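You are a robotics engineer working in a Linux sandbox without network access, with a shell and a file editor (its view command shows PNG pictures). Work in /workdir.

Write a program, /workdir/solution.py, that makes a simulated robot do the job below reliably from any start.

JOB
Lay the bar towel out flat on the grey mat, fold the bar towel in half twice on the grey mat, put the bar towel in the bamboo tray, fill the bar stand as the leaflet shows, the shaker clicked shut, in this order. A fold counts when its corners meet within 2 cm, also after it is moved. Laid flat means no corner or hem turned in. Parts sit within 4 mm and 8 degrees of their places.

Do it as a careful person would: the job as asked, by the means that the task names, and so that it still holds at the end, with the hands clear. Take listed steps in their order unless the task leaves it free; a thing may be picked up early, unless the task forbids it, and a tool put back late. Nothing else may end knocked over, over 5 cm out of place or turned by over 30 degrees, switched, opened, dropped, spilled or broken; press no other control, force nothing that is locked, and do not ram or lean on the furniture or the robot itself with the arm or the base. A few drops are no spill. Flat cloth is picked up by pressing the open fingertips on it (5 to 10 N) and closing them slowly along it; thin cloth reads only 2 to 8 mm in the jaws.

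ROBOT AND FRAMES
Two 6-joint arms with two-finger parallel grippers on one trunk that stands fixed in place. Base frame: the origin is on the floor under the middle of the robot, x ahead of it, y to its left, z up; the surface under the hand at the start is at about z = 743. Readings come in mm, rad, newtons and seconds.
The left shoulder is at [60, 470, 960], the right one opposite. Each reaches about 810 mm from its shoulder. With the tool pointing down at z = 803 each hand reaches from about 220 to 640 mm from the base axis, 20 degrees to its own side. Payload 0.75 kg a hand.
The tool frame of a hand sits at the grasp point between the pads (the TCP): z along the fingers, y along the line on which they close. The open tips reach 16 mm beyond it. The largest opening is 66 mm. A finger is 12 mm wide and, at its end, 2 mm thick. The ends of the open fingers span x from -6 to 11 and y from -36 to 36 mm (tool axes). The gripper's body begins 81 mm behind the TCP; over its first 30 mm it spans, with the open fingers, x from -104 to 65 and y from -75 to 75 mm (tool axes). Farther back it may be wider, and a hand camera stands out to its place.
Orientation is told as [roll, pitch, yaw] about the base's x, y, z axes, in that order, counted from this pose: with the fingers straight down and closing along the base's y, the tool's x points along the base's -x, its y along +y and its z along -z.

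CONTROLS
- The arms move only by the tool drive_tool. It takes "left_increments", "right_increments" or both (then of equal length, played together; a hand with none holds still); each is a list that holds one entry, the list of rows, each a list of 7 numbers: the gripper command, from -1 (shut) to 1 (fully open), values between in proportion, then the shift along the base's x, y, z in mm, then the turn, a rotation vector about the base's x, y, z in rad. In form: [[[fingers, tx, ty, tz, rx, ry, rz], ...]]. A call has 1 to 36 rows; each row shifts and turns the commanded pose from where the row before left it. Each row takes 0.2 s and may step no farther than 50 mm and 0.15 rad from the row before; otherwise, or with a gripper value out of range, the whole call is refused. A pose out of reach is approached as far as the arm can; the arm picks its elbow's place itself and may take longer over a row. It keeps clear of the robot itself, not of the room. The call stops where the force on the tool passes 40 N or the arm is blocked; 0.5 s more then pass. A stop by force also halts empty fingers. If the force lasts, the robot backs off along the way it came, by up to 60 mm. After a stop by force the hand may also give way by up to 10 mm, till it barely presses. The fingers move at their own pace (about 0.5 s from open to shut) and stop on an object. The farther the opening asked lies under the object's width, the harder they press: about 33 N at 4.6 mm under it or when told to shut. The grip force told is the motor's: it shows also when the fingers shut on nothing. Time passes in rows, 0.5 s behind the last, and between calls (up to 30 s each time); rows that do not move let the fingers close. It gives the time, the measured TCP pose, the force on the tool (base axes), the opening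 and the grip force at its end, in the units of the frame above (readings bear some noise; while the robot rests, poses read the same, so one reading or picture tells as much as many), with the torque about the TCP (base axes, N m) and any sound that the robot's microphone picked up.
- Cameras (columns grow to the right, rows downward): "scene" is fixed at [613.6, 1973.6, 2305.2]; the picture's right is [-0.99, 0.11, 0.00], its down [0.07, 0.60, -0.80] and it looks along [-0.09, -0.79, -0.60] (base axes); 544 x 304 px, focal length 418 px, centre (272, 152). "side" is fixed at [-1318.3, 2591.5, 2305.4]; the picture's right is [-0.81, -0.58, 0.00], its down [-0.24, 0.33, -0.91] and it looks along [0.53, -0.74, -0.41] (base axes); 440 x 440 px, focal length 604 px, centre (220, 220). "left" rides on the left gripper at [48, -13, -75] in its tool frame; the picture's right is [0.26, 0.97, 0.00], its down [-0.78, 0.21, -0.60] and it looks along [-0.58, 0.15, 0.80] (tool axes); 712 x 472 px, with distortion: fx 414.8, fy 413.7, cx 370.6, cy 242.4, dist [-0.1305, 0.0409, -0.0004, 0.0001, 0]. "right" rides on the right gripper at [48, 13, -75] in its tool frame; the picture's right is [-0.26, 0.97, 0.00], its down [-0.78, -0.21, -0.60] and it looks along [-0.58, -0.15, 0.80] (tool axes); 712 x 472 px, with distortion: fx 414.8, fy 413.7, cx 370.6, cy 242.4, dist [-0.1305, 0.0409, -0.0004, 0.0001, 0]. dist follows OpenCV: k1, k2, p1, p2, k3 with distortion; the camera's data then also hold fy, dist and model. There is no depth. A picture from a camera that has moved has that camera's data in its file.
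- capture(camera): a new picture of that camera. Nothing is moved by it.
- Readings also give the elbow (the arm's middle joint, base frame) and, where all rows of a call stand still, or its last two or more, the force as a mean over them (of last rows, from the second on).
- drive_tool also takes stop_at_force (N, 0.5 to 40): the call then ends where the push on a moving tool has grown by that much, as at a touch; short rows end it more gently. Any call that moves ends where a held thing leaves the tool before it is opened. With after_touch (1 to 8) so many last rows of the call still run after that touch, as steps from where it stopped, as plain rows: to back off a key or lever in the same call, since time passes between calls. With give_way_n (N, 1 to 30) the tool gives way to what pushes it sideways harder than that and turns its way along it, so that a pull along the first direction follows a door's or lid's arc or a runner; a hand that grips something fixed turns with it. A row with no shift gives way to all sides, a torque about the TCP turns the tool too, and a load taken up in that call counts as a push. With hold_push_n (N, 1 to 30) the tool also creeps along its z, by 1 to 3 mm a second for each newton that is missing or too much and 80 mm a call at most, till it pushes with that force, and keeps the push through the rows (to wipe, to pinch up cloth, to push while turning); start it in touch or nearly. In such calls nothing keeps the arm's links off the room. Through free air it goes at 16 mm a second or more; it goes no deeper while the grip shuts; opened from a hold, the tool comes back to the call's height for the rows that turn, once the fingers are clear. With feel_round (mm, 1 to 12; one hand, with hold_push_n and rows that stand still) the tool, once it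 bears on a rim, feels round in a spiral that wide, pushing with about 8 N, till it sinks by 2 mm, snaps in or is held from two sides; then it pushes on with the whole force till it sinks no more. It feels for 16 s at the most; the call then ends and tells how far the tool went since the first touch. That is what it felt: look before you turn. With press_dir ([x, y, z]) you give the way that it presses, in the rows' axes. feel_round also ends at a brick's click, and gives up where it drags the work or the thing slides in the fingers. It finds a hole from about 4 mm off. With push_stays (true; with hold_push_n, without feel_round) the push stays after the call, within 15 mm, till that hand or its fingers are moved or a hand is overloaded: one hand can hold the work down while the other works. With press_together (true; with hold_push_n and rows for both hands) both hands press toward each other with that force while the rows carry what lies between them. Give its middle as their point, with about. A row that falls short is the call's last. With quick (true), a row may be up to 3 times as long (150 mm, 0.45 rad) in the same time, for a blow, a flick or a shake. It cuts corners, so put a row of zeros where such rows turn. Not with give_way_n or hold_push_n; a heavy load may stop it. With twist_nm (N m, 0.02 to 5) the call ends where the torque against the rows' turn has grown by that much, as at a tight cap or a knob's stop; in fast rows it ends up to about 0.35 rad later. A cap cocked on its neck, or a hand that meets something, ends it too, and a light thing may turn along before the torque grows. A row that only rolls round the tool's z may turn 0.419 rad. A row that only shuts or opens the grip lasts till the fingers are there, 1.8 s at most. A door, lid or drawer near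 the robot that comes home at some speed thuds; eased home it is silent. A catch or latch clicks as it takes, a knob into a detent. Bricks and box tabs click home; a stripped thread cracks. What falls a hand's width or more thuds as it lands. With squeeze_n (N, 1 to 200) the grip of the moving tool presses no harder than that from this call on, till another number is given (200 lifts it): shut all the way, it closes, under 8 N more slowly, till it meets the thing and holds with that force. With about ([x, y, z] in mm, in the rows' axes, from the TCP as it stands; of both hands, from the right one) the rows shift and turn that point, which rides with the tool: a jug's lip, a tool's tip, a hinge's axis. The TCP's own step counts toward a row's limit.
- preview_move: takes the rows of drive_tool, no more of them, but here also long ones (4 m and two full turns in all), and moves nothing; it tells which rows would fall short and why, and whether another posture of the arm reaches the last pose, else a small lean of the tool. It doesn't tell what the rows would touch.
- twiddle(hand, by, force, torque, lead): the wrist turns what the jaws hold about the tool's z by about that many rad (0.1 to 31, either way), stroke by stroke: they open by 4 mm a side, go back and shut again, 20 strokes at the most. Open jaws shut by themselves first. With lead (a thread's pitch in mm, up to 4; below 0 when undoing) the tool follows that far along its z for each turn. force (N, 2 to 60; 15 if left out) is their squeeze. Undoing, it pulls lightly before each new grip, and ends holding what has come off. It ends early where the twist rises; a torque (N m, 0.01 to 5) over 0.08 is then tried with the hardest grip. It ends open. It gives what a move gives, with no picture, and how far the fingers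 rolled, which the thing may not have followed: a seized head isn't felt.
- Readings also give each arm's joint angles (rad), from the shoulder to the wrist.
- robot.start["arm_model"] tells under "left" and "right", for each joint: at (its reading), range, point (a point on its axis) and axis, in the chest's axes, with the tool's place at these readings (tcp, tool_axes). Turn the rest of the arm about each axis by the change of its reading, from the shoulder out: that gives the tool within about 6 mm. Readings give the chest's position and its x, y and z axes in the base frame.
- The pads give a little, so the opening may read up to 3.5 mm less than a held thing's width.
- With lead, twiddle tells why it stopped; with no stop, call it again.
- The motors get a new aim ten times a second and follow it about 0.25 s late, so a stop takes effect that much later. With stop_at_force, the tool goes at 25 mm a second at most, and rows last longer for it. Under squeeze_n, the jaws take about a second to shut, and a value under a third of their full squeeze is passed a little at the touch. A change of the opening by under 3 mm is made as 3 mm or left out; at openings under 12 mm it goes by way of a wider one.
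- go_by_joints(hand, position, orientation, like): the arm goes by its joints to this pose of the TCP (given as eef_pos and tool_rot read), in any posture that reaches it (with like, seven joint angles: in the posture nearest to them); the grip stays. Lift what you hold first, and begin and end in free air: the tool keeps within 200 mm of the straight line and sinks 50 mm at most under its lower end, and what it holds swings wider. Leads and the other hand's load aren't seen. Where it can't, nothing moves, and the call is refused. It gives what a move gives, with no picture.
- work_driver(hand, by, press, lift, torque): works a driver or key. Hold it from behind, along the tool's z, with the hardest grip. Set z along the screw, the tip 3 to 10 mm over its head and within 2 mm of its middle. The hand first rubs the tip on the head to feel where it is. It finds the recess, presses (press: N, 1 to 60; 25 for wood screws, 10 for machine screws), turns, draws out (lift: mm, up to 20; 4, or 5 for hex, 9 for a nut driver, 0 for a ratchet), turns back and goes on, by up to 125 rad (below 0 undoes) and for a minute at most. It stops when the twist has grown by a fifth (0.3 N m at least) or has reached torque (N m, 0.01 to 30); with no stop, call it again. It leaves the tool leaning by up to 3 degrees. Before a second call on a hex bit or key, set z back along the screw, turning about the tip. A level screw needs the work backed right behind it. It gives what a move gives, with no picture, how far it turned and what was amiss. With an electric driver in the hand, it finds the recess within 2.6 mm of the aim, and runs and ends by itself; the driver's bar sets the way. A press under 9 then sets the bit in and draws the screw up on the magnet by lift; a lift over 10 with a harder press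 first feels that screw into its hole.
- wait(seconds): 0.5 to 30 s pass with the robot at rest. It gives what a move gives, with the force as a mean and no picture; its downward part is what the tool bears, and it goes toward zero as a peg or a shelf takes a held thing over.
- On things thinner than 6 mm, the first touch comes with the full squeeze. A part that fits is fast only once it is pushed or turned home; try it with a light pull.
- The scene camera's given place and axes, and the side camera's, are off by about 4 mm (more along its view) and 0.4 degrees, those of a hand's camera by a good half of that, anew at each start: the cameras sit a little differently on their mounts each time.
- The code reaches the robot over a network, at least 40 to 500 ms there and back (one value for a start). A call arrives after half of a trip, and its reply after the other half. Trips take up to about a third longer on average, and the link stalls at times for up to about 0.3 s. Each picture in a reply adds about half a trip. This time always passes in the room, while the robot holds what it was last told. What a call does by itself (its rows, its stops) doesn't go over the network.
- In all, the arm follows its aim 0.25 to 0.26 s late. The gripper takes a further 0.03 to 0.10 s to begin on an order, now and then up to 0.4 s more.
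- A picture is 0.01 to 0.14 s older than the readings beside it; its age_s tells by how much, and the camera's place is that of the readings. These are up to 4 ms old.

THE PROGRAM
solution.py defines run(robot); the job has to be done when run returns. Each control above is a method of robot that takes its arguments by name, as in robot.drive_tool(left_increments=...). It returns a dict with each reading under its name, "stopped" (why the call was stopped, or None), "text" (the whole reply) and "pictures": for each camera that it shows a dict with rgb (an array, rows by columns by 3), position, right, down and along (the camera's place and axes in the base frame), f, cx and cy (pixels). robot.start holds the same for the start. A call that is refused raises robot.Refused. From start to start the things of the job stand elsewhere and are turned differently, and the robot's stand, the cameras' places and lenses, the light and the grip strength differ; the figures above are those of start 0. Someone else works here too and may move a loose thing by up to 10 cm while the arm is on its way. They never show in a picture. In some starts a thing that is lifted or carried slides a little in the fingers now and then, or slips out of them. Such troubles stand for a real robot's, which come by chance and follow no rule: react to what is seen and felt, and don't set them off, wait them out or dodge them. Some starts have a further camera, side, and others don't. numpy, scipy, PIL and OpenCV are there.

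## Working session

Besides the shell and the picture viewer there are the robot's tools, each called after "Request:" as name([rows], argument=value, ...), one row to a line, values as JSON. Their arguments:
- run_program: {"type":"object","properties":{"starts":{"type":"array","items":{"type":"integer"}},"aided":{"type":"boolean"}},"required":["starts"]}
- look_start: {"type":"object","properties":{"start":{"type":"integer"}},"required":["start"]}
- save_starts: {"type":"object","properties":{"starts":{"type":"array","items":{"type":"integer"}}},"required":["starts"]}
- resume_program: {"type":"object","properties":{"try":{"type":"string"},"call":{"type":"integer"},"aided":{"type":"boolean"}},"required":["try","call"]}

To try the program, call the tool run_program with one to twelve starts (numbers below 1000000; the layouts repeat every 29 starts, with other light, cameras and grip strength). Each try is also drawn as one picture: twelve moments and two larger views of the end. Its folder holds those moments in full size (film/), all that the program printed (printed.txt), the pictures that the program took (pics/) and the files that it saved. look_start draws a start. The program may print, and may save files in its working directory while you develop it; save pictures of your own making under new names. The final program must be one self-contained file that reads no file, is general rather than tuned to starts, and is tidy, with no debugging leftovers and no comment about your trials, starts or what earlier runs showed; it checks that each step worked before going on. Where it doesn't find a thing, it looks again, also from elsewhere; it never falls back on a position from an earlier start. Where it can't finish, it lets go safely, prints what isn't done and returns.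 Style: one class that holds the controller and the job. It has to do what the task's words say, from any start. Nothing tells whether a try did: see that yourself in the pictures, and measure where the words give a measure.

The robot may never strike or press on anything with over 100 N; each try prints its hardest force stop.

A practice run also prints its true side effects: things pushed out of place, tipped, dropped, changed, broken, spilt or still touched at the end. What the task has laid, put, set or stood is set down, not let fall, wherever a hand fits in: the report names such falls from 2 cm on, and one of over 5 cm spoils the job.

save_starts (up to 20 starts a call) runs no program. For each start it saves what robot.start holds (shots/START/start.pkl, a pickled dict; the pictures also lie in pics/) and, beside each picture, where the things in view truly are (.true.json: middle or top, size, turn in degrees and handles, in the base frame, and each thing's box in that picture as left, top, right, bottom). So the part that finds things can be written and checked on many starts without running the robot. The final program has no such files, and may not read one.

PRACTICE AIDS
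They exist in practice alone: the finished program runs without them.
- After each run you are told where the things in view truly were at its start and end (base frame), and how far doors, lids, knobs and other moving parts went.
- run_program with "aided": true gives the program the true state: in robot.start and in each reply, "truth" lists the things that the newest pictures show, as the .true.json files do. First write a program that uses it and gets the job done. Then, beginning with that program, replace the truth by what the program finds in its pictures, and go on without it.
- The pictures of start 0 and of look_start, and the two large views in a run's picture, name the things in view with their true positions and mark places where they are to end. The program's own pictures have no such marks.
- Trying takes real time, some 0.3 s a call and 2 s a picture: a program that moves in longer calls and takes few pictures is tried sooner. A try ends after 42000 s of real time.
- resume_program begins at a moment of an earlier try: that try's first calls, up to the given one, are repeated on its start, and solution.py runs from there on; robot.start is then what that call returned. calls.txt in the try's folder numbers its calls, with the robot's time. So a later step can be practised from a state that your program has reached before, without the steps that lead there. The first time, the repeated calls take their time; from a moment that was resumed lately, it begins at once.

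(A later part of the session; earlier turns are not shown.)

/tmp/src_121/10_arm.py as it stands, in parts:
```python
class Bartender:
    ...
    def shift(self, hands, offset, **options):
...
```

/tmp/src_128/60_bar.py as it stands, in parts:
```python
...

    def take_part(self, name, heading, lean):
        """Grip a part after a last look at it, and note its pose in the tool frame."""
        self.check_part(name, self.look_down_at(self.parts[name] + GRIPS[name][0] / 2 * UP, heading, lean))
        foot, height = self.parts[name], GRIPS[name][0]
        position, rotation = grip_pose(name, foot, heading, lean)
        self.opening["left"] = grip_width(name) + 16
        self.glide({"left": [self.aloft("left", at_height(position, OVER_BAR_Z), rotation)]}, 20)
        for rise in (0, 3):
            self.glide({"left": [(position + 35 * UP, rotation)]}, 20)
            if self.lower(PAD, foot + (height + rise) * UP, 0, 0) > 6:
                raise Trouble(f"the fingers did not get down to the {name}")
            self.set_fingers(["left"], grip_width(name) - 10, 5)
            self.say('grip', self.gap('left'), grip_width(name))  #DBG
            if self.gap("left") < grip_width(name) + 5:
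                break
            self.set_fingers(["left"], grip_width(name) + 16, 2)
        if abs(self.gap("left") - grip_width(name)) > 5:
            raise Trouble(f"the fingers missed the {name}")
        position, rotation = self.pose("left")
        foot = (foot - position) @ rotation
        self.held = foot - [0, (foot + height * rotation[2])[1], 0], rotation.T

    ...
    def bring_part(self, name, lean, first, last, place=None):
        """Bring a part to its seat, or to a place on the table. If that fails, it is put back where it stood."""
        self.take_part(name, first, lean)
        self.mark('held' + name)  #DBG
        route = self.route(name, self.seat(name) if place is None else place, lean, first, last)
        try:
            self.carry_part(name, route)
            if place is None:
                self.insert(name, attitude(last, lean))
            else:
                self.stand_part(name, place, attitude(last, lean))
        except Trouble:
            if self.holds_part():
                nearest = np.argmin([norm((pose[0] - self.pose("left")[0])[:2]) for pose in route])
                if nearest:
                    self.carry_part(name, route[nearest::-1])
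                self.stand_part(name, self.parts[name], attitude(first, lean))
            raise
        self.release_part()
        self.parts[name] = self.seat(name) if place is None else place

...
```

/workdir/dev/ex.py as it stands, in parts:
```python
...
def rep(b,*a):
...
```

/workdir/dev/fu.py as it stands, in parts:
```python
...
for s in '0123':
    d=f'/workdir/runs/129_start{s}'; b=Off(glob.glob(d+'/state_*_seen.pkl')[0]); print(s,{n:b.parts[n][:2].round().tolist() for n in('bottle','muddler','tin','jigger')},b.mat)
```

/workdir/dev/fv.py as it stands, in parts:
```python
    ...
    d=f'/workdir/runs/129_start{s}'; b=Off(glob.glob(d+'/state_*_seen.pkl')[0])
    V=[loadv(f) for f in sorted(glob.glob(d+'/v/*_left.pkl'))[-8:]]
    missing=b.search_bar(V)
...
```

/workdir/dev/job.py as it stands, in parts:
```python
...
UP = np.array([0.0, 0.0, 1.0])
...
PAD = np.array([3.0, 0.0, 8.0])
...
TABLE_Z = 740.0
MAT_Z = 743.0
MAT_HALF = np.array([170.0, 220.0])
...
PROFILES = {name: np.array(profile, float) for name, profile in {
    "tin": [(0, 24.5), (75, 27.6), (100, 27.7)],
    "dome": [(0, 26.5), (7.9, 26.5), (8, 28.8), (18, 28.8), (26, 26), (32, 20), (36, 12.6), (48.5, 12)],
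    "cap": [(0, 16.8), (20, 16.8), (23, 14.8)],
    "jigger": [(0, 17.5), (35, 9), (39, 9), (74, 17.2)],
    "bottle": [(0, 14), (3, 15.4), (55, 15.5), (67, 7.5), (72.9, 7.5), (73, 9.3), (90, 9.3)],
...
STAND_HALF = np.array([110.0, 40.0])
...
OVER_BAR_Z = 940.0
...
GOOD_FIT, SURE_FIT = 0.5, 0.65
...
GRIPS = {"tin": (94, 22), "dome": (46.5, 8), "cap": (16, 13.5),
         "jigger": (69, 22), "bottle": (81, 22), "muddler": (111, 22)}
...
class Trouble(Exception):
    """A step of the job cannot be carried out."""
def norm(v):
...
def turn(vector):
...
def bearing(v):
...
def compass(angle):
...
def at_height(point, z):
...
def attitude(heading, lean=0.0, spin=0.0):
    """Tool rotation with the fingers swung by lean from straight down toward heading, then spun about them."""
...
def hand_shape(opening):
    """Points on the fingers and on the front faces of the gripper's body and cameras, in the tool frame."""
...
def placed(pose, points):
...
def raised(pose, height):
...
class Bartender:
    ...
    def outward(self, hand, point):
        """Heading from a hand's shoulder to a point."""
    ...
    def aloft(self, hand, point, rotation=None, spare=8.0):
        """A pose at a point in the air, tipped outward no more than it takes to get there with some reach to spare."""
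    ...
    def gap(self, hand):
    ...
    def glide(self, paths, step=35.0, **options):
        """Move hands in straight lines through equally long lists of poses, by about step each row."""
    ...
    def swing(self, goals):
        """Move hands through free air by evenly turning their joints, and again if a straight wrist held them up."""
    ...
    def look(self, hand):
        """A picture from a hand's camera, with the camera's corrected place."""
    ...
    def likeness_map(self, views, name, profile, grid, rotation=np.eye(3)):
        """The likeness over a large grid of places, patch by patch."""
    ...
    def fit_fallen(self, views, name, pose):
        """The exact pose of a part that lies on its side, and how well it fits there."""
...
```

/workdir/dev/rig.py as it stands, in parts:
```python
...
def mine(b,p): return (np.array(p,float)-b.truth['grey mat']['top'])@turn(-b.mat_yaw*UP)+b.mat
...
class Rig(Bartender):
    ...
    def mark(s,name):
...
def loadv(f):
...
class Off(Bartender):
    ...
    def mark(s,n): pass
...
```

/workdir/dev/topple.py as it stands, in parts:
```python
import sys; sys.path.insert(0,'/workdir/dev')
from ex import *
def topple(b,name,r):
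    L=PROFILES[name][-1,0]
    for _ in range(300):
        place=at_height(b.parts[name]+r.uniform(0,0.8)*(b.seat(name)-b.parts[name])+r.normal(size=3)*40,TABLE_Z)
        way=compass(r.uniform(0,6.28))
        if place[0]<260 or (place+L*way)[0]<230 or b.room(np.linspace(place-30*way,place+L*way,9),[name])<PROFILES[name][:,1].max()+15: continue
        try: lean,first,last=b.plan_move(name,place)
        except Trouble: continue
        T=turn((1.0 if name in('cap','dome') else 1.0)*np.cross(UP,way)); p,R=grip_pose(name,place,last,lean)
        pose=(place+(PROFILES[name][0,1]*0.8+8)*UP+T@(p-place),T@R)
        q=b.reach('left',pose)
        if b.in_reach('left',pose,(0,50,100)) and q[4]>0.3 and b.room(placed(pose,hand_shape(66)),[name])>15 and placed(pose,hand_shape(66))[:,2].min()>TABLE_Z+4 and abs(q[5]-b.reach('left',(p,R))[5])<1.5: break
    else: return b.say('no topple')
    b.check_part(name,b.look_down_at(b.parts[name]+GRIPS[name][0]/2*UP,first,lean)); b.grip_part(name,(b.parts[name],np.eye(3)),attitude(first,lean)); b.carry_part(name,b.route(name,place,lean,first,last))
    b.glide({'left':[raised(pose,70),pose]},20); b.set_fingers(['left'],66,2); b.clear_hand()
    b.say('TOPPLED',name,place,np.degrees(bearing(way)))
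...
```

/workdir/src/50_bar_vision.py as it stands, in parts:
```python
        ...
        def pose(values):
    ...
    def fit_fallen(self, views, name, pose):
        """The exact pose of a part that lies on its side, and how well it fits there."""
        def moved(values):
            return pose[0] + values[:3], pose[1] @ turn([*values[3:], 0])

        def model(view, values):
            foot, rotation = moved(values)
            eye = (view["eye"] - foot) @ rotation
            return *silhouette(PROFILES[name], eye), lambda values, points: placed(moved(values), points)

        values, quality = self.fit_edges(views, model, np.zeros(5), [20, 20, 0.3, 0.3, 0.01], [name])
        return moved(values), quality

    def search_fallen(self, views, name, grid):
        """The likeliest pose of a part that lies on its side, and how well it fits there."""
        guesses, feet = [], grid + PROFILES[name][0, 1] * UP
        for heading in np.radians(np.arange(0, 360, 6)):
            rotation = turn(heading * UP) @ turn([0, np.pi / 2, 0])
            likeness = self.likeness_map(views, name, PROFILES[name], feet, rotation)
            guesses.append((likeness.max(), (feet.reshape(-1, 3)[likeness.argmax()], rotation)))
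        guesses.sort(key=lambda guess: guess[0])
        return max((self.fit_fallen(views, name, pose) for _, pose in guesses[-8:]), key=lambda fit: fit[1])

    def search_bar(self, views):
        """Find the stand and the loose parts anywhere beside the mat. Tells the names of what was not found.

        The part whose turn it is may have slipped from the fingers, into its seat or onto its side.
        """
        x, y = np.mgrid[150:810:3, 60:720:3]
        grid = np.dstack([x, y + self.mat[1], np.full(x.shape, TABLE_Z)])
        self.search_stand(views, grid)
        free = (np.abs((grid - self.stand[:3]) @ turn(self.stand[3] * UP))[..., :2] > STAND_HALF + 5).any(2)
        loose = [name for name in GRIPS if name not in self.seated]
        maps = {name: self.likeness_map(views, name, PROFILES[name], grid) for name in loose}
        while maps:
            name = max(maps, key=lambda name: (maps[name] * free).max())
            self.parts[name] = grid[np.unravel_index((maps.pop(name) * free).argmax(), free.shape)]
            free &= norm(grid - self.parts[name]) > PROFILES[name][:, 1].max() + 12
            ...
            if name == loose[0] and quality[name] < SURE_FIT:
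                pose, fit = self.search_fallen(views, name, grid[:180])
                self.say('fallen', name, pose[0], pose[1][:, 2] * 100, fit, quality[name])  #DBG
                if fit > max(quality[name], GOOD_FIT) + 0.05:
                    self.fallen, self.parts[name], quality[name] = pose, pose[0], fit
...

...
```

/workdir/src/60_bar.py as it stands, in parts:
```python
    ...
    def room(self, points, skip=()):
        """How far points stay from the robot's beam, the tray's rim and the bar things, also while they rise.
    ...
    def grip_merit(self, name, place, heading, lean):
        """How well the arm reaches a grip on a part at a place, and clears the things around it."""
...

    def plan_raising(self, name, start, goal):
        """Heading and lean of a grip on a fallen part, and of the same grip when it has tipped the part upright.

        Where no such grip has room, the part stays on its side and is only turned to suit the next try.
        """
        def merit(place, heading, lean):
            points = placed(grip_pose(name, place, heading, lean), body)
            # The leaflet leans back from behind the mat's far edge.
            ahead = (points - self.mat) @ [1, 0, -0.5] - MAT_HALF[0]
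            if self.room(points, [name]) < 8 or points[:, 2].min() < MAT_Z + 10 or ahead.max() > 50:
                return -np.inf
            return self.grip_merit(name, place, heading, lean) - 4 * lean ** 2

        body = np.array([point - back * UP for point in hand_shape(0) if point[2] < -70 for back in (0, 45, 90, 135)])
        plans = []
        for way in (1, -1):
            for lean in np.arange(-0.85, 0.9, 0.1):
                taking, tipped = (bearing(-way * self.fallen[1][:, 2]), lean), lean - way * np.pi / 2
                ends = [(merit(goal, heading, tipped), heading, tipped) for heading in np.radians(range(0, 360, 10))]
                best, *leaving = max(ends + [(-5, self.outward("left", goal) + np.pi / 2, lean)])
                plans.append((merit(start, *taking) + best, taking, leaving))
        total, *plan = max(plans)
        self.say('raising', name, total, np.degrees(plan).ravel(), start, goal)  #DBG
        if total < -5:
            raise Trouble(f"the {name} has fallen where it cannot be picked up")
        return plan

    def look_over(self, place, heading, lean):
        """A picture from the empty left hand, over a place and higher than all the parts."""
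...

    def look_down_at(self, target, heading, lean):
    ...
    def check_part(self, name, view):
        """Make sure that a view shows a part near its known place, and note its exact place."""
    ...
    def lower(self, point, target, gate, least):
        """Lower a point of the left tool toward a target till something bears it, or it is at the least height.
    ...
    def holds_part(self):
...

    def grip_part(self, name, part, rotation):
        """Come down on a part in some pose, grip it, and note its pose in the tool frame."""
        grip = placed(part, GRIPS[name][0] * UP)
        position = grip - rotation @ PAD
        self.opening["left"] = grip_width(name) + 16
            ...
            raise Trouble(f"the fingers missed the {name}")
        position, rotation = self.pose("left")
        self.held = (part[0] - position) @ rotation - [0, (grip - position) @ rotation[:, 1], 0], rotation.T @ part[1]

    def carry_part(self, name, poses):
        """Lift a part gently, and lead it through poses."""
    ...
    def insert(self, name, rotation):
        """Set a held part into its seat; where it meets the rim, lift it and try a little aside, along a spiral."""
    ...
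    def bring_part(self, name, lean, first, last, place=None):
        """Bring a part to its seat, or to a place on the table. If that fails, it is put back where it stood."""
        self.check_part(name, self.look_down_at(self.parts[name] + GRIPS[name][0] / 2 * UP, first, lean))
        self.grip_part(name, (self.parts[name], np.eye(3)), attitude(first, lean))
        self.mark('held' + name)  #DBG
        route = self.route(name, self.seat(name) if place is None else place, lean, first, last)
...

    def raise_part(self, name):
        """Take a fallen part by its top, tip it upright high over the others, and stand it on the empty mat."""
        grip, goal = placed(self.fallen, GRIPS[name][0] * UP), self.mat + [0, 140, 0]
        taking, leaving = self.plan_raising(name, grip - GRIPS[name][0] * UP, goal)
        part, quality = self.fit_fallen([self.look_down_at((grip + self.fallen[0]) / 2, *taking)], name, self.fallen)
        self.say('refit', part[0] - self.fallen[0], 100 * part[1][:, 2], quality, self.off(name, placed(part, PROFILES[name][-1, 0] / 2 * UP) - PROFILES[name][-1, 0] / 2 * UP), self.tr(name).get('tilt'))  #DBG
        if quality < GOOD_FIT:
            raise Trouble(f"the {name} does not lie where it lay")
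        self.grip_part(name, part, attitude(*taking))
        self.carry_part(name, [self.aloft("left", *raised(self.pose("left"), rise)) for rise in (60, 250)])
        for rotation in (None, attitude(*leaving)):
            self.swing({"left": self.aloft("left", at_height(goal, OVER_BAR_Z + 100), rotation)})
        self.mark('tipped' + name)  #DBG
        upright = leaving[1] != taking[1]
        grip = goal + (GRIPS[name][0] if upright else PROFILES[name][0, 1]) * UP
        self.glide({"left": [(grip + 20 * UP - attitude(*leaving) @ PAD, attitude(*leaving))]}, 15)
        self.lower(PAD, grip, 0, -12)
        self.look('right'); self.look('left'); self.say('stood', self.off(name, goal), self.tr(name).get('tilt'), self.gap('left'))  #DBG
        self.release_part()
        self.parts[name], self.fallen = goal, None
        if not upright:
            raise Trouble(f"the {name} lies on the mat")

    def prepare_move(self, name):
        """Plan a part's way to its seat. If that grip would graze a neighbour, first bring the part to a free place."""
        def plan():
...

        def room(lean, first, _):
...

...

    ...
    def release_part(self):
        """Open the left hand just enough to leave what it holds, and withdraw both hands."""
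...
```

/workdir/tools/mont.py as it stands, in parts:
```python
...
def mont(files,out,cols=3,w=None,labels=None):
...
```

```bash
cd /workdir/dev; cat > /tmp/vol.py <<'E'
import sys; sys.path.insert(0,'/workdir/dev')
from rig import *
for a in sys.argv[1:]:
    r,n=a.split('@'); d='/workdir/runs/'+r.replace('_','_start'); b=Off(glob.glob(f'{d}/state_{n}_*.pkl')[0])
    V=[loadv(f) for f in sorted(glob.glob(d+'/v/*_left.pkl')) if int(os.path.basename(f)[:4])<=int(n)]
    V=V[-8:-4] if r.startswith('129') else V[-4:]
    x,y=np.mgrid[150:690:3,60:660:3]; grid=np.dstack([x,y+b.mat[1],np.full(x.shape,TABLE_Z)]); name='muddler'
    vol=[]
    for h in np.radians(np.arange(0,360,6)):
        R=turn(h*UP)@turn([0,np.pi/2,0]); vol.append(b.likeness_map(V,name,PROFILES[name],grid+12.5*UP-62.5*R[:,2],R))
    pickle.dump((b,V,grid,np.array(vol,np.float32)),open(f'/tmp/vol_{a}.pkl','wb'))
E
(python3 /tmp/vol.py 130_4@437 129_1@160 & python3 /tmp/vol.py 130_5@356 129_2@144; wait)
cat > /tmp/vol2.py <<'E'
import sys; sys.path[:0]=['/workdir/dev','/workdir/tools']
from rig import *
from mont import mont
ims=[];L=[]
for f in sorted(glob.glob('/tmp/vol_*.pkl')):
    b,V,grid,vol=pickle.load(open(f,'rb')); t=mine(b,b.tr('muddler')['centre'])
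    m=vol.max(0); near=norm((grid-t)[...,:2])<15
    print(f,'true',t,m[near].max().round(2),'max',m.max().round(2))
    mm=m.copy()
    for k in range(12):
        i=np.unravel_index(mm.argmax(),mm.shape); h=np.radians(6*vol[:,i[0],i[1]].argmax()); o=[]
        for hh in (h,h+np.pi):
            R=turn(hh*UP)@turn([0,np.pi/2,0]); p,q=b.fit_fallen(V,'muddler',(grid[i]+12.5*UP-62.5*R[:,2],R)); o.append(round(q,2))
        print('   ',grid[i][:2],round(np.degrees(h)),round(float(mm[i]),2),*o,'TRUE' if norm((grid[i]-t)[:2])<30 else '', 'room',round(b.room(grid[i][None]+2*UP,['muddler'])))
        mm[norm(grid-grid[i])<40]=0
    ims.append(cv2.applyColorMap(cv2.resize((np.clip(m/0.8,0,1)*255).astype(np.uint8)[::-1,::-1],(712,472)),cv2.COLORMAP_JET)); L.append(f[9:])
    for v in V[:2]: ims.append(v['rgb'][::-1,::-1,::-1].copy()); L.append('')
mont(ims,'/workdir/view/a.jpg',3,500,L)
E
python3 /tmp/vol2.py
```

```text
/tmp/vol_129_1@160.pkl true [425.1 537.5 752. ] 0.71 max 0.71
    [426.  535.6] 78 0.71 0.79 0.49 TRUE room 71
    [678.  106.6] 270 0.61 0.51 0.54  room 161
    [678.  148.6] 270 0.53 0.5 0.48  room 119
    [678.  199.6] 90 0.48 0.39 0.43  room 69
    [381.  172.6] 84 0.46 0.49 0.36  room 117
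    [678.   64.6] 90 0.44 0.39 0.4  room 203
    [630.   34.6] 270 0.43 0.58 0.4  room 237
    [630.   76.6] 270 0.43 0.48 0.45  room 195
    [678.  244.6] 264 0.42 0.38 0.39  room 35
    [561.  346.6] 174 0.41 0.74 0.97  room -10
    [492.  352.6] 174 0.4 0.42 0.71  room -9
    [588.  283.6] 354 0.4 0.65 0.48  room -9
/tmp/vol_129_2@144.pkl true [335.  501.8 752. ] 0.53 max 0.53
    [333.  501.3] 108 0.53 0.74 0.49 TRUE room 99
    [540.  315.3] 264 0.49 0.57 0.54  room 0
    [549.  357.3] 264 0.44 0.43 0.51  room 1
    [561.  411.3] 72 0.44 0.51 0.53  room 1
    [513.  531.3] 84 0.43 0.45 0.45  room 7
    [639.   78.3] 270 0.42 0.59 0.43  room 150
    [162.  390.3] 90 0.4 0.36 0.36  room -13
    [639.  120.3] 270 0.4 0.45 0.45  room 109
    [162.  453.3] 90 0.39 0.44 0.4  room -13
    [618.  300.3] 72 0.37 0.0 0.39  room -1
    [558.  618.3] 90 0.37 0.65 0.35  room 76
    [162.  339.3] 90 0.37 0.35 0.32  room -13
/tmp/vol_130_4@437.pkl true [385.8 213.2 754. ] 0.48 max 0.61
    [675.   78.9] 276 0.61 0.57 0.55  room 215
    [669.  120.9] 276 0.52 0.47 0.43  room 179
    [663.  177.9] 276 0.49 0.45 0.38  room 137
    [387.  210.9] 252 0.48 0.65 0.55 TRUE room 140
    [624.  282.9] 282 0.47 0.56 0.43  room 49
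    [519.  375.9] 96 0.45 0.59 0.63  room -15
    [630.  222.9] 90 0.44 0.58 0.4  room 86
    [495.  471.9] 102 0.44 0.61 0.53  room -8
    [186.  252.9] 270 0.42 0.35 0.29  room 11
    [516.  417.9] 96 0.42 0.57 0.91  room -19
    [636.  147.9] 276 0.41 0.5 0.44  room 136
    [192.  423.9] 84 0.4 0.44 0.37  room 17
/tmp/vol_130_5@356.pkl true [442.9 410.7 752. ] 0.56 max 0.56
    [441.  411.6] 66 0.56 0.6 0.5 TRUE room 69
    [564.  372.6] 102 0.48 0.54 0.52  room -4
    [573.  315.6] 276 0.48 0.49 0.45  room -4
    [576.  273.6] 288 0.44 0.53 0.5  room 0
    [633.   27.6] 270 0.42 0.58 0.4  room 194
    [159.  432.6] 90 0.4 0.43 0.4  room -16
    [159.  345.6] 90 0.39 0.41 0.34  room -16
    [159.  390.6] 90 0.38 0.41 0.4  room -16
    [633.   69.6] 270 0.38 0.43 0.41  room 153
    [162.  228.6] 276 0.37 0.43 0.32  room -13
    [633.  111.6] 90 0.36 0.41 0.33  room 111
    [555.  411.6] 282 0.36 0.35 0.4  room -2
```

View /workdir/view/a.jpg

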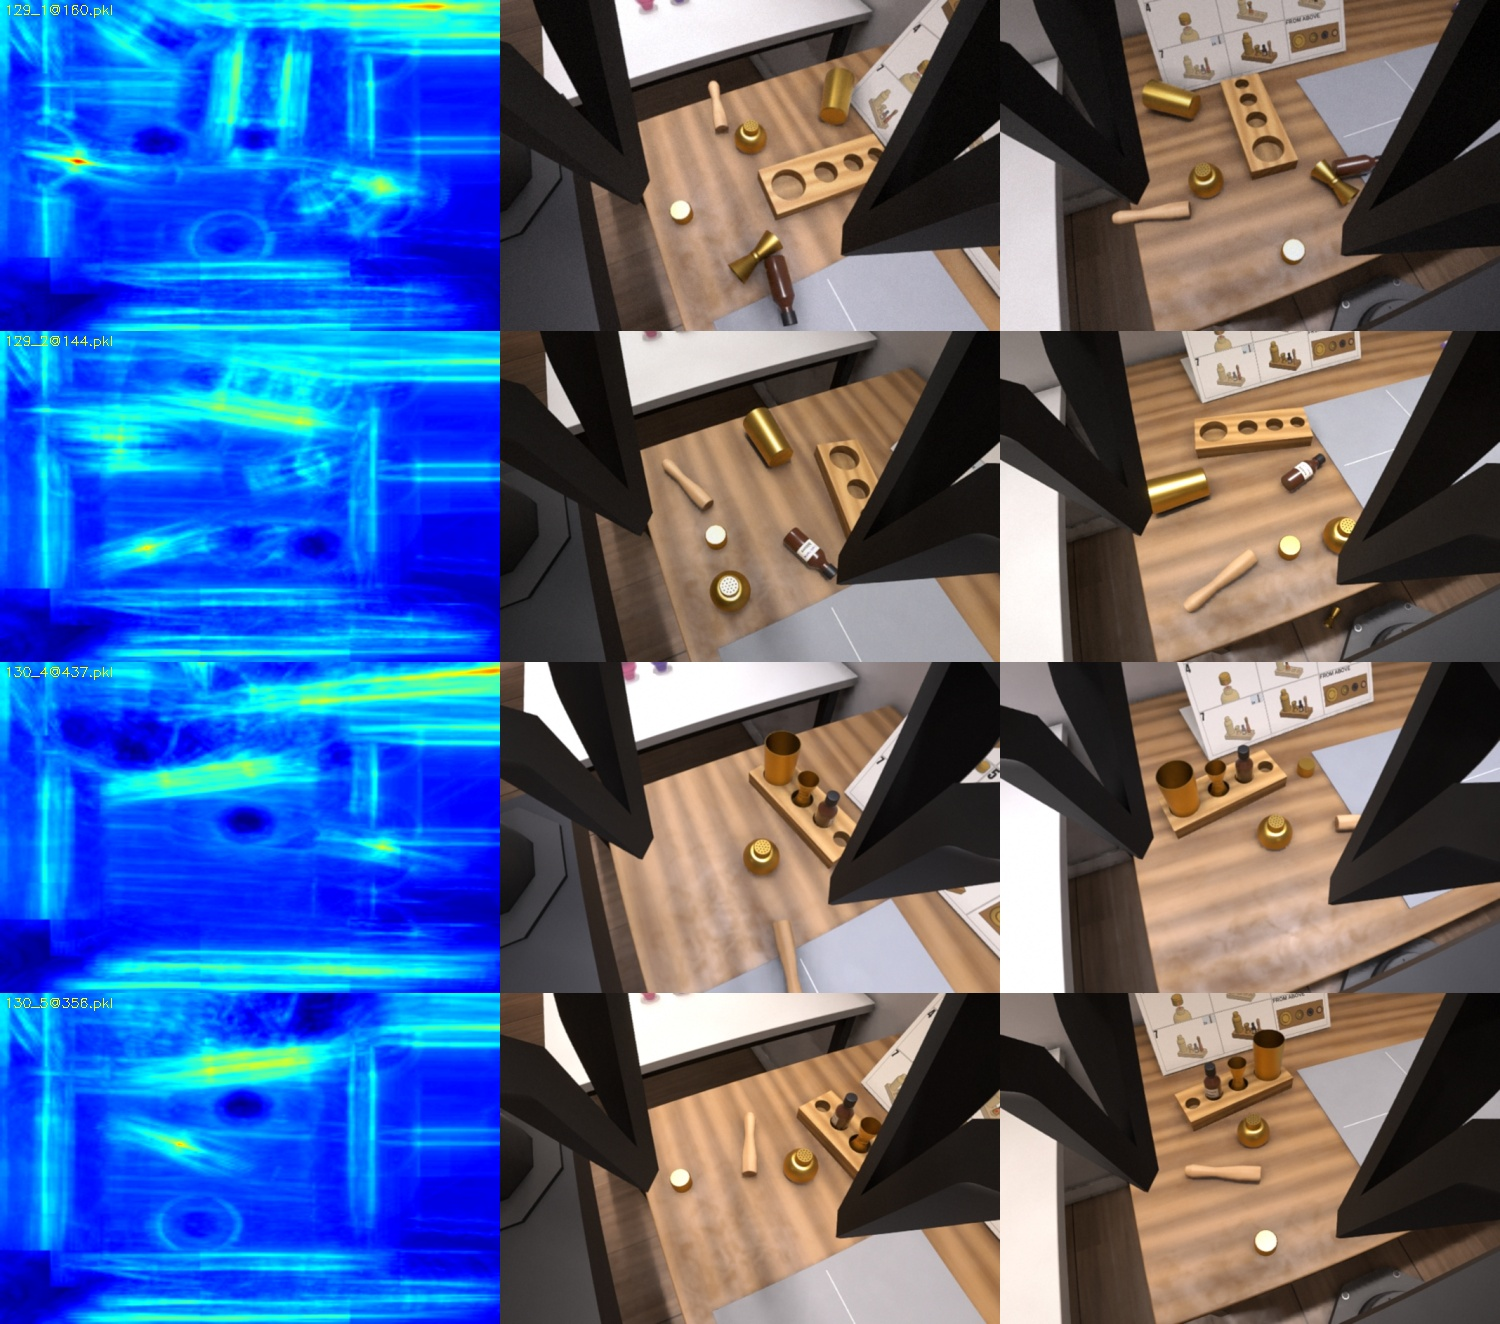

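```bash
cd /workdir/dev; cat > /tmp/vol3.py <<'E'
import sys; sys.path[:0]=['/workdir/dev','/workdir/tools']
from rig import *
for f in sorted(glob.glob('/tmp/vol_*.pkl')):
    b,V,grid,vol=pickle.load(open(f,'rb')); t=mine(b,b.tr('muddler')['centre']); near=norm((grid-t)[...,:2])<30
    free = (np.abs((grid - b.stand[:3]) @ turn(b.stand[3] * UP))[..., :2] > STAND_HALF + 5).any(2); o=[]
    for d in (8,12,20):
      for k,fn in ((1,np.mean),(1,np.max),(0.6,np.max)):
        s=np.array([L-k*fn([ndimage.shift(L,w*d*compass(np.radians(6*i))[:2],order=1,mode='nearest') for w in(1,-1)],0) for i,L in enumerate(vol)]).max(0)
        o.append(f'{s[near].max():.2f}/{s[~near].max():.2f}')
    print(*o)
E
python3 /tmp/vol3.py
```

```text
0.33/0.22 0.32/0.21 0.48/0.30 0.39/0.23 0.39/0.22 0.52/0.31 0.48/0.34 0.41/0.33 0.53/0.38
0.22/0.20 0.21/0.18 0.34/0.26 0.27/0.21 0.26/0.20 0.37/0.28 0.37/0.27 0.35/0.26 0.42/0.33
0.20/0.18 0.19/0.15 0.30/0.28 0.25/0.19 0.24/0.18 0.34/0.30 0.27/0.24 0.25/0.24 0.34/0.33
0.22/0.20 0.21/0.19 0.35/0.26 0.28/0.22 0.28/0.20 0.39/0.28 0.34/0.25 0.33/0.25 0.42/0.32
```

```bash
cd /workdir; python3 - <<'E'
import sys; sys.path.insert(0,'tools'); from ed import F
f=F('50_bar_vision.py')
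f.rep('    def search_fallen(','    def search_bar(','''    def search_fallen(self, views, name, grid):
        """The likeliest pose of a part that lies on its side, and how well it fits there.

        Unlike a long straight edge, it stops matching when it is slid along itself.
        """
        guesses = []
        for heading in np.radians(np.arange(0, 360, 6)):
            rotation = turn(heading * UP) @ turn([0, np.pi / 2, 0])
            feet = grid + PROFILES[name][0, 1] * UP - PROFILES[name][-1, 0] / 2 * compass(heading)
            likeness = self.likeness_map(views, name, PROFILES[name], feet, rotation)
            likeness -= np.maximum(*(ndimage.shift(likeness, cells * compass(heading)[:2], order=1, mode="nearest")
                                     for cells in (-12, 12)))
            guesses.append((likeness.max(), heading, (feet.reshape(-1, 3)[likeness.argmax()], rotation)))
        return max((self.fit_fallen(views, name, pose) for *_, pose in sorted(guesses)[-6:]), key=lambda fit: fit[1])

''')
f.sub('[20, 20, 0.3, 0.3, 0.01], [name])','[20, 20, 0.3, 0.3, 0.01], [name], 60)')
f.sub('self.search_fallen(views, name, grid[:180])','self.search_fallen(views, name, grid[:180, :200])')
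f.sub('if fit > max(quality[name], GOOD_FIT) + 0.05:','if fit > quality[name] + 0.05:')
f=F('60_bar.py')
f.rep('    def grip_part(self','        position = grip - rotation @ PAD','''    def grip_part(self, name, grip, rotation):
        """Come down on a part and grip it at a point of its axis."""
''')
f.sub('''        position, rotation = self.pose("left")
        self.held = (part[0] - position) @ rotation - [0, (grip - position) @ rotation[:, 1], 0], rotation.T @ part[1]
''','''
    def take_part(self, name, heading, lean):
        """Grip an upright part after a last look at it, and note its pose in the tool frame."""
        height = GRIPS[name][0]
        self.check_part(name, self.look_down_at(self.parts[name] + height / 2 * UP, heading, lean))
        self.grip_part(name, self.parts[name] + height * UP, attitude(heading, lean))
        position, rotation = self.pose("left")
        foot = (self.parts[name] - position) @ rotation
        self.held = foot - [0, (foot + height * rotation[2])[1], 0], rotation.T
''')
f.sub('''        self.check_part(name, self.look_down_at(self.parts[name] + GRIPS[name][0] / 2 * UP, first, lean))
        self.grip_part(name, (self.parts[name], np.eye(3)), attitude(first, lean))
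''','''        self.take_part(name, first, lean)
''')
f.rep('    def plan_raising(','    def look_over(','''    def plan_raising(self, name, start, goal):
        """Heading and lean of a grip on a fallen part, and of that grip at a goal, with the part tipped upright.

        Where no such grip has room, the part stays on its side and is only turned to suit the next try.
        """
        def merit(grip, heading, lean):
            points = placed((grip, attitude(heading, lean)), body - PAD)
            # The leaflet leans back from behind the mat's far edge.
            ahead = (points - self.mat) @ [1, 0, -0.5] - MAT_HALF[0]
            if self.room(points, [name]) < 8 or points[:, 2].min() < MAT_Z + 10 or ahead.max() > 50:
                return -np.inf
            return self.grip_merit(name, grip - GRIPS[name][0] * UP, heading, lean) - 4 * lean ** 2

        body = np.array([point - back * UP for point in hand_shape(0) if point[2] < -70 for back in (0, 45, 90, 135)])
        plans = []
        for way in (1, -1):
            for lean in np.arange(-0.85, 0.9, 0.1):
                taking, tipped = (bearing(-way * self.fallen[1][:, 2]), lean), lean - way * np.pi / 2
                ends = [(merit(goal, heading, tipped), heading, tipped) for heading in np.radians(range(0, 360, 10))]
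                best, *leaving = max(ends + [(-5, self.outward("left", goal) + np.pi / 2, lean)])
                plans.append((merit(start, *taking) + best, taking, leaving))
        total, *plan = max(plans)
        self.say('raising', name, total, np.degrees(plan).ravel(), start, goal)  #DBG
        if total < -5:
            raise Trouble(f"the {name} has fallen where it cannot be picked up")
        return plan

''')
f.rep('    def raise_part(','    def prepare_move(','''    def raise_part(self, name):
        """Take a fallen part near its top, tip it upright high over the others, and stand it on the empty mat."""
        # The heavy tin would swing round in a grip at its rim.
        grip, place = (GRIPS[name][0] - 26 * (name == "tin")) * UP, self.mat + [0, 140, 0]
        taking, leaving = self.plan_raising(name, placed(self.fallen, grip), place + grip)
        part, quality = self.fit_fallen([self.look_down_at(placed(self.fallen, grip / 2), *taking)], name, self.fallen)
        self.say('refit', part[0] - self.fallen[0], 100 * part[1][:, 2], quality, self.off(name, placed(part, PROFILES[name][-1, 0] / 2 * UP) - PROFILES[name][-1, 0] / 2 * UP), self.tr(name).get('tilt'))  #DBG
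        if quality < GOOD_FIT:
            raise Trouble(f"the {name} does not lie where it lay")
        self.grip_part(name, placed(part, grip), attitude(*taking))
        self.carry_part(name, [self.aloft("left", *raised(self.pose("left"), rise)) for rise in (60, 250)])
        for rotation in (None, attitude(*leaving)):
            self.swing({"left": self.aloft("left", at_height(place, OVER_BAR_Z + 100), rotation)})
        self.mark('tipped' + name)  #DBG
        upright = leaving[1] != taking[1]
        goal = place + (grip if upright else PROFILES[name][0, 1] * UP)
        self.glide({"left": [(goal + 20 * UP - rotation @ PAD, rotation)]}, 15)
        self.lower(PAD, goal, 0, -12)
        self.look('right'); self.look('left'); self.say('stood', self.off(name, place), self.tr(name).get('tilt'), self.gap('left'))  #DBG
        if not (upright and self.holds_part()):
            raise Trouble(f"the {name} is not upright")
        self.release_part()
        self.parts[name], self.fallen = place, None

''')
E
python3 - <<'E'
s=open('/workdir/dev/topple.py').read()
s=s.replace("b.check_part(name,b.look_down_at(b.parts[name]+GRIPS[name][0]/2*UP,first,lean)); b.grip_part(name,(b.parts[name],np.eye(3)),attitude(first,lean));","b.take_part(name,first,lean);")
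open('/workdir/dev/topple.py','w').write(s)
E
python3 tools/build.py; sed -n 1,16p runs/130_start5/out.txt | cut -c1-200
```

```text
[62] bar {'stand': 100, 'tin': 92, 'dome': 93, 'cap': 76, 'jigger': 85, 'bottle': 84, 'muddler': 84}
[62] MARK cal t 79.8
[62] plan tin 35.43 [ 0.  6. 24.]
[62] plan tin 35.49 [0. 6. 0.]
[62] plan tin 35.49 [ 0.  6. 12.]
[62] plan tin 35.49 [0. 6. 6.]
[62] plan tin 35.49 [  0.   6. 354.]
[64] check tin [-0.8 -0.3  0. ] 0.9 [-1.2 -0.7 -0. ] 0
[66]    lower [ 0.9  0.5 34.8] 0 [1.3 0.1 1.1]
[67]    lower [ 1.   0.6 25.3] 0 [ 1.5 -0.8  1.2]
[68]    lower [ 1.   0.5 16.2] 0 [0.4 0.4 2.6]
[69]    lower [ 0.2  0.4 11.9] 0 [-0.1  0.9  1.4]
[70]    lower [-0.4 -0.3  8.2] 0 [1.1 0.1 2.2]
[71]    lower [-0.2 -0.3  4.5] 0 [ 0.  -0.3  1.8]
[72]    lower [ 0.6 -0.4  0.5] 0 [ 0.9 -0.7  1.8]
[73] grip 45.0 55.38
```

Request:
run_program(starts=[6,7,11,12], aided=true)

```text
start 6: the program ran to its end; ended at 859 s after 388 calls; force stops 0; side effects: none; picture: runs/131_start6/film.png
truly, at the start (base frame, mm): bar towel middle [617.0, -292.0, 762.0], its own corners [[663.0, -353.0, 744.0], [723.0, -285.0, 747.0], [682.0, -233.0, 741.0], [563.0, -387.0, 741.0]], 20% lying open; grey mat top [406.0, 20.0, 743.0], turned -90.0 degrees; towel tray top [324.0, -401.0, 746.0], turned -88.0 degrees; bamboo bar stand middle [582.0, 407.0, 755.0], turned -80.0 degrees; gold shaker tin middle [344.0, 326.0, 790.0], turned 48.0 degrees; gold jigger middle [258.0, 311.0, 777.0], turned 94.0 degrees; small bitters bottle middle [446.0, 416.0, 785.0], turned 11.0 degrees; wooden muddler middle [310.0, 413.0, 802.0], turned -106.0 degrees; gold strainer dome middle [389.0, 539.0, 764.0], turned 156.0 degrees; gold shaker cap middle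 [480.0, 283.0, 751.0], turned 127.0 degrees; bamboo tray middle [324.0, -401.0, 751.0], turned -88.0 degrees
truly, at the end (base frame, mm): bar towel middle [617.0, -292.0, 762.0], its own corners [[663.0, -353.0, 744.0], [723.0, -285.0, 747.0], [682.0, -233.0, 741.0], [563.0, -387.0, 741.0]], 20% lying open; grey mat top [406.0, 20.0, 743.0], turned -90.0 degrees; towel tray top [324.0, -401.0, 746.0], turned -88.0 degrees; bamboo bar stand middle [582.0, 407.0, 755.0], turned -80.0 degrees; gold shaker tin middle [571.0, 480.0, 798.0], turned 86.0 degrees; gold jigger middle [384.0, 266.0, 759.0], turned 26.0 degrees; small bitters bottle middle [590.0, 363.0, 793.0], turned 56.0 degrees; wooden muddler middle [598.0, 319.0, 810.0], turned -114.0 degrees; gold strainer dome middle [389.0, 539.0, 764.0], turned 156.0 degrees; gold shaker cap middle [480.0, 283.0, 751.0], turned 127.0 degrees; leaflet middle [774.0, 334.0, 873.0], turned -88.0 degrees; bamboo tray middle [324.0, -401.0, 751.0], turned -88.0 degrees

start 7: the program ran to its end; ended at 790 s after 450 calls; force stops 0; side effects: none; picture: runs/131_start7/film.png
truly, at the start (base frame, mm): bar towel middle [628.0, -363.0, 759.0], its own corners [[649.0, -423.0, 741.0], [735.0, -376.0, 762.0], [731.0, -336.0, 753.0], [536.0, -448.0, 741.0]], 22% lying open; grey mat top [406.0, -30.0, 743.0], turned -90.0 degrees; towel tray top [331.0, -431.0, 746.0], turned -87.0 degrees; bamboo bar stand middle [560.0, 375.0, 755.0], turned -62.0 degrees; gold shaker tin middle [309.0, 459.0, 790.0], turned 8.0 degrees; gold jigger middle [305.0, 235.0, 777.0], turned 109.0 degrees; small bitters bottle middle [520.0, 221.0, 785.0], turned 57.0 degrees; wooden muddler middle [285.0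, 357.0, 802.0], turned -82.0 degrees; gold strainer dome middle [362.0, 344.0, 764.0], turned -34.0 degrees; gold shaker cap middle [275.0, 307.0, 751.0], turned -90.0 degrees; bamboo tray middle [331.0, -431.0, 751.0], turned -87.0 degrees
truly, at the end (base frame, mm): bar towel middle [628.0, -363.0, 759.0], its own corners [[649.0, -423.0, 741.0], [735.0, -376.0, 762.0], [731.0, -336.0, 753.0], [536.0, -448.0, 741.0]], 22% lying open; grey mat top [406.0, -30.0, 743.0], turned -90.0 degrees; towel tray top [331.0, -431.0, 746.0], turned -87.0 degrees; bamboo bar stand middle [561.0, 375.0, 755.0], turned -62.0 degrees; gold shaker tin middle [527.0, 440.0, 798.0], turned -122.0 degrees; gold jigger middle [558.0, 382.0, 785.0], turned 47.0 degrees; small bitters bottle middle [582.0, 336.0, 793.0], turned 64.0 degrees; wooden muddler middle [602.0, 297.0, 810.0], turned 145.0 degrees; gold strainer dome middle [362.0, 344.0, 764.0], turned -34.0 degrees; gold shaker cap middle [275.0, 307.0, 751.0], turned -90.0 degrees; leaflet middle [772.0, 304.0, 873.0], turned -93.0 degrees; bamboo tray middle [331.0, -431.0, 751.0], turned -87.0 degrees

start 11: the program ran to its end; ended at 942 s after 445 calls; force stops 0; side effects: none; picture: runs/131_start11/film.png
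truly, at the start (base frame, mm): bar towel middle [650.0, -357.0, 762.0], its own corners [[675.0, -433.0, 741.0], [757.0, -393.0, 748.0], [674.0, -303.0, 741.0], [595.0, -428.0, 741.0]], 18% lying open; grey mat top [456.0, -30.0, 743.0], turned -90.0 degrees; towel tray top [388.0, -423.0, 746.0], turned -95.0 degrees; bamboo bar stand middle [594.0, 351.0, 755.0], turned -60.0 degrees; gold shaker tin middle [416.0, 327.0, 790.0], turned 157.0 degrees; gold jigger middle [312.0, 456.0, 777.0], turned 147.0 degrees; small bitters bottle middle [401.0, 407.0, 785.0], turned -33.0 degrees; wooden muddler middle [285.0, 332.0, 802.0], turned -114.0 degrees; gold strainer dome middle [419.0, 497.0, 764.0], turned 111.0 degrees; gold shaker cap middle [416.0, 228.0, 751.0], turned -117.0 degrees; bamboo tray middle [388.0, -423.0, 751.0], turned -95.0 degrees
truly, at the end (base frame, mm): bar towel middle [650.0, -357.0, 762.0], its own corners [[675.0, -433.0, 741.0], [757.0, -393.0, 748.0], [674.0, -303.0, 741.0], [595.0, -428.0, 741.0]], 18% lying open; grey mat top [456.0, -30.0, 743.0], turned -90.0 degrees; towel tray top [388.0, -423.0, 746.0], turned -95.0 degrees; bamboo bar stand middle [594.0, 351.0, 755.0], turned -60.0 degrees; gold shaker tin middle [558.0, 416.0, 798.0], turned 17.0 degrees; gold jigger middle [590.0, 359.0, 785.0], turned 104.0 degrees; small bitters bottle middle [615.0, 314.0, 793.0], turned 67.0 degrees; wooden muddler middle [391.0, 224.0, 754.0], turned 1.0 degrees; gold strainer dome middle [419.0, 497.0, 764.0], turned 111.0 degrees; gold shaker cap middle [419.0, 228.0, 751.0], turned -116.0 degrees; bamboo tray middle [388.0, -423.0, 751.0], turned -95.0 degrees

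start 12: the program ran to its end; ended at 1119 s after 504 calls; force stops 0; side effects: bs jigger on the floor; picture: runs/131_start12/film.png
truly, at the start (base frame, mm): bar towel middle [618.0, -342.0, 762.0], its own corners [[626.0, -412.0, 741.0], [721.0, -370.0, 745.0], [711.0, -289.0, 757.0], [519.0, -365.0, 741.0]], 18% lying open; grey mat top [406.0, 20.0, 743.0], turned -90.0 degrees; towel tray top [343.0, -411.0, 746.0], turned -89.0 degrees; bamboo bar stand middle [589.0, 363.0, 755.0], turned -87.0 degrees; gold shaker tin middle [474.0, 308.0, 790.0], turned -176.0 degrees; gold jigger middle [275.0, 578.0, 777.0], turned 95.0 degrees; small bitters bottle middle [359.0, 334.0, 785.0], turned 52.0 degrees; wooden muddler middle [289.0, 446.0, 802.0], turned -124.0 degrees; gold strainer dome middle [389.0, 466.0, 764.0], turned 32.0 degrees; gold shaker cap middle [304.0, 512.0, 751.0], turned -111.0 degrees
truly, at the end (base frame, mm): bar towel middle [618.0, -342.0, 762.0], its own corners [[626.0, -412.0, 741.0], [721.0, -370.0, 745.0], [711.0, -289.0, 757.0], [519.0, -365.0, 741.0]], 18% lying open; grey mat top [406.0, 20.0, 743.0], turned -90.0 degrees; towel tray top [343.0, -411.0, 746.0], turned -89.0 degrees; bamboo bar stand middle [594.0, 363.0, 755.0], turned -85.0 degrees; gold shaker tin middle [512.0, 279.0, 768.0], turned 8.0 degrees; gold jigger middle [165.0, 714.0, 17.0], turned -22.0 degrees; small bitters bottle middle [597.0, 319.0, 793.0], turned 144.0 degrees; wooden muddler middle [405.0, 401.0, 752.0], turned 156.0 degrees; gold strainer dome middle [389.0, 466.0, 764.0], turned 32.0 degrees; gold shaker cap middle [304.0, 512.0, 751.0], turned -111.0 degrees; bamboo tray middle [343.0, -411.0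, 751.0], turned -89.0 degrees
```

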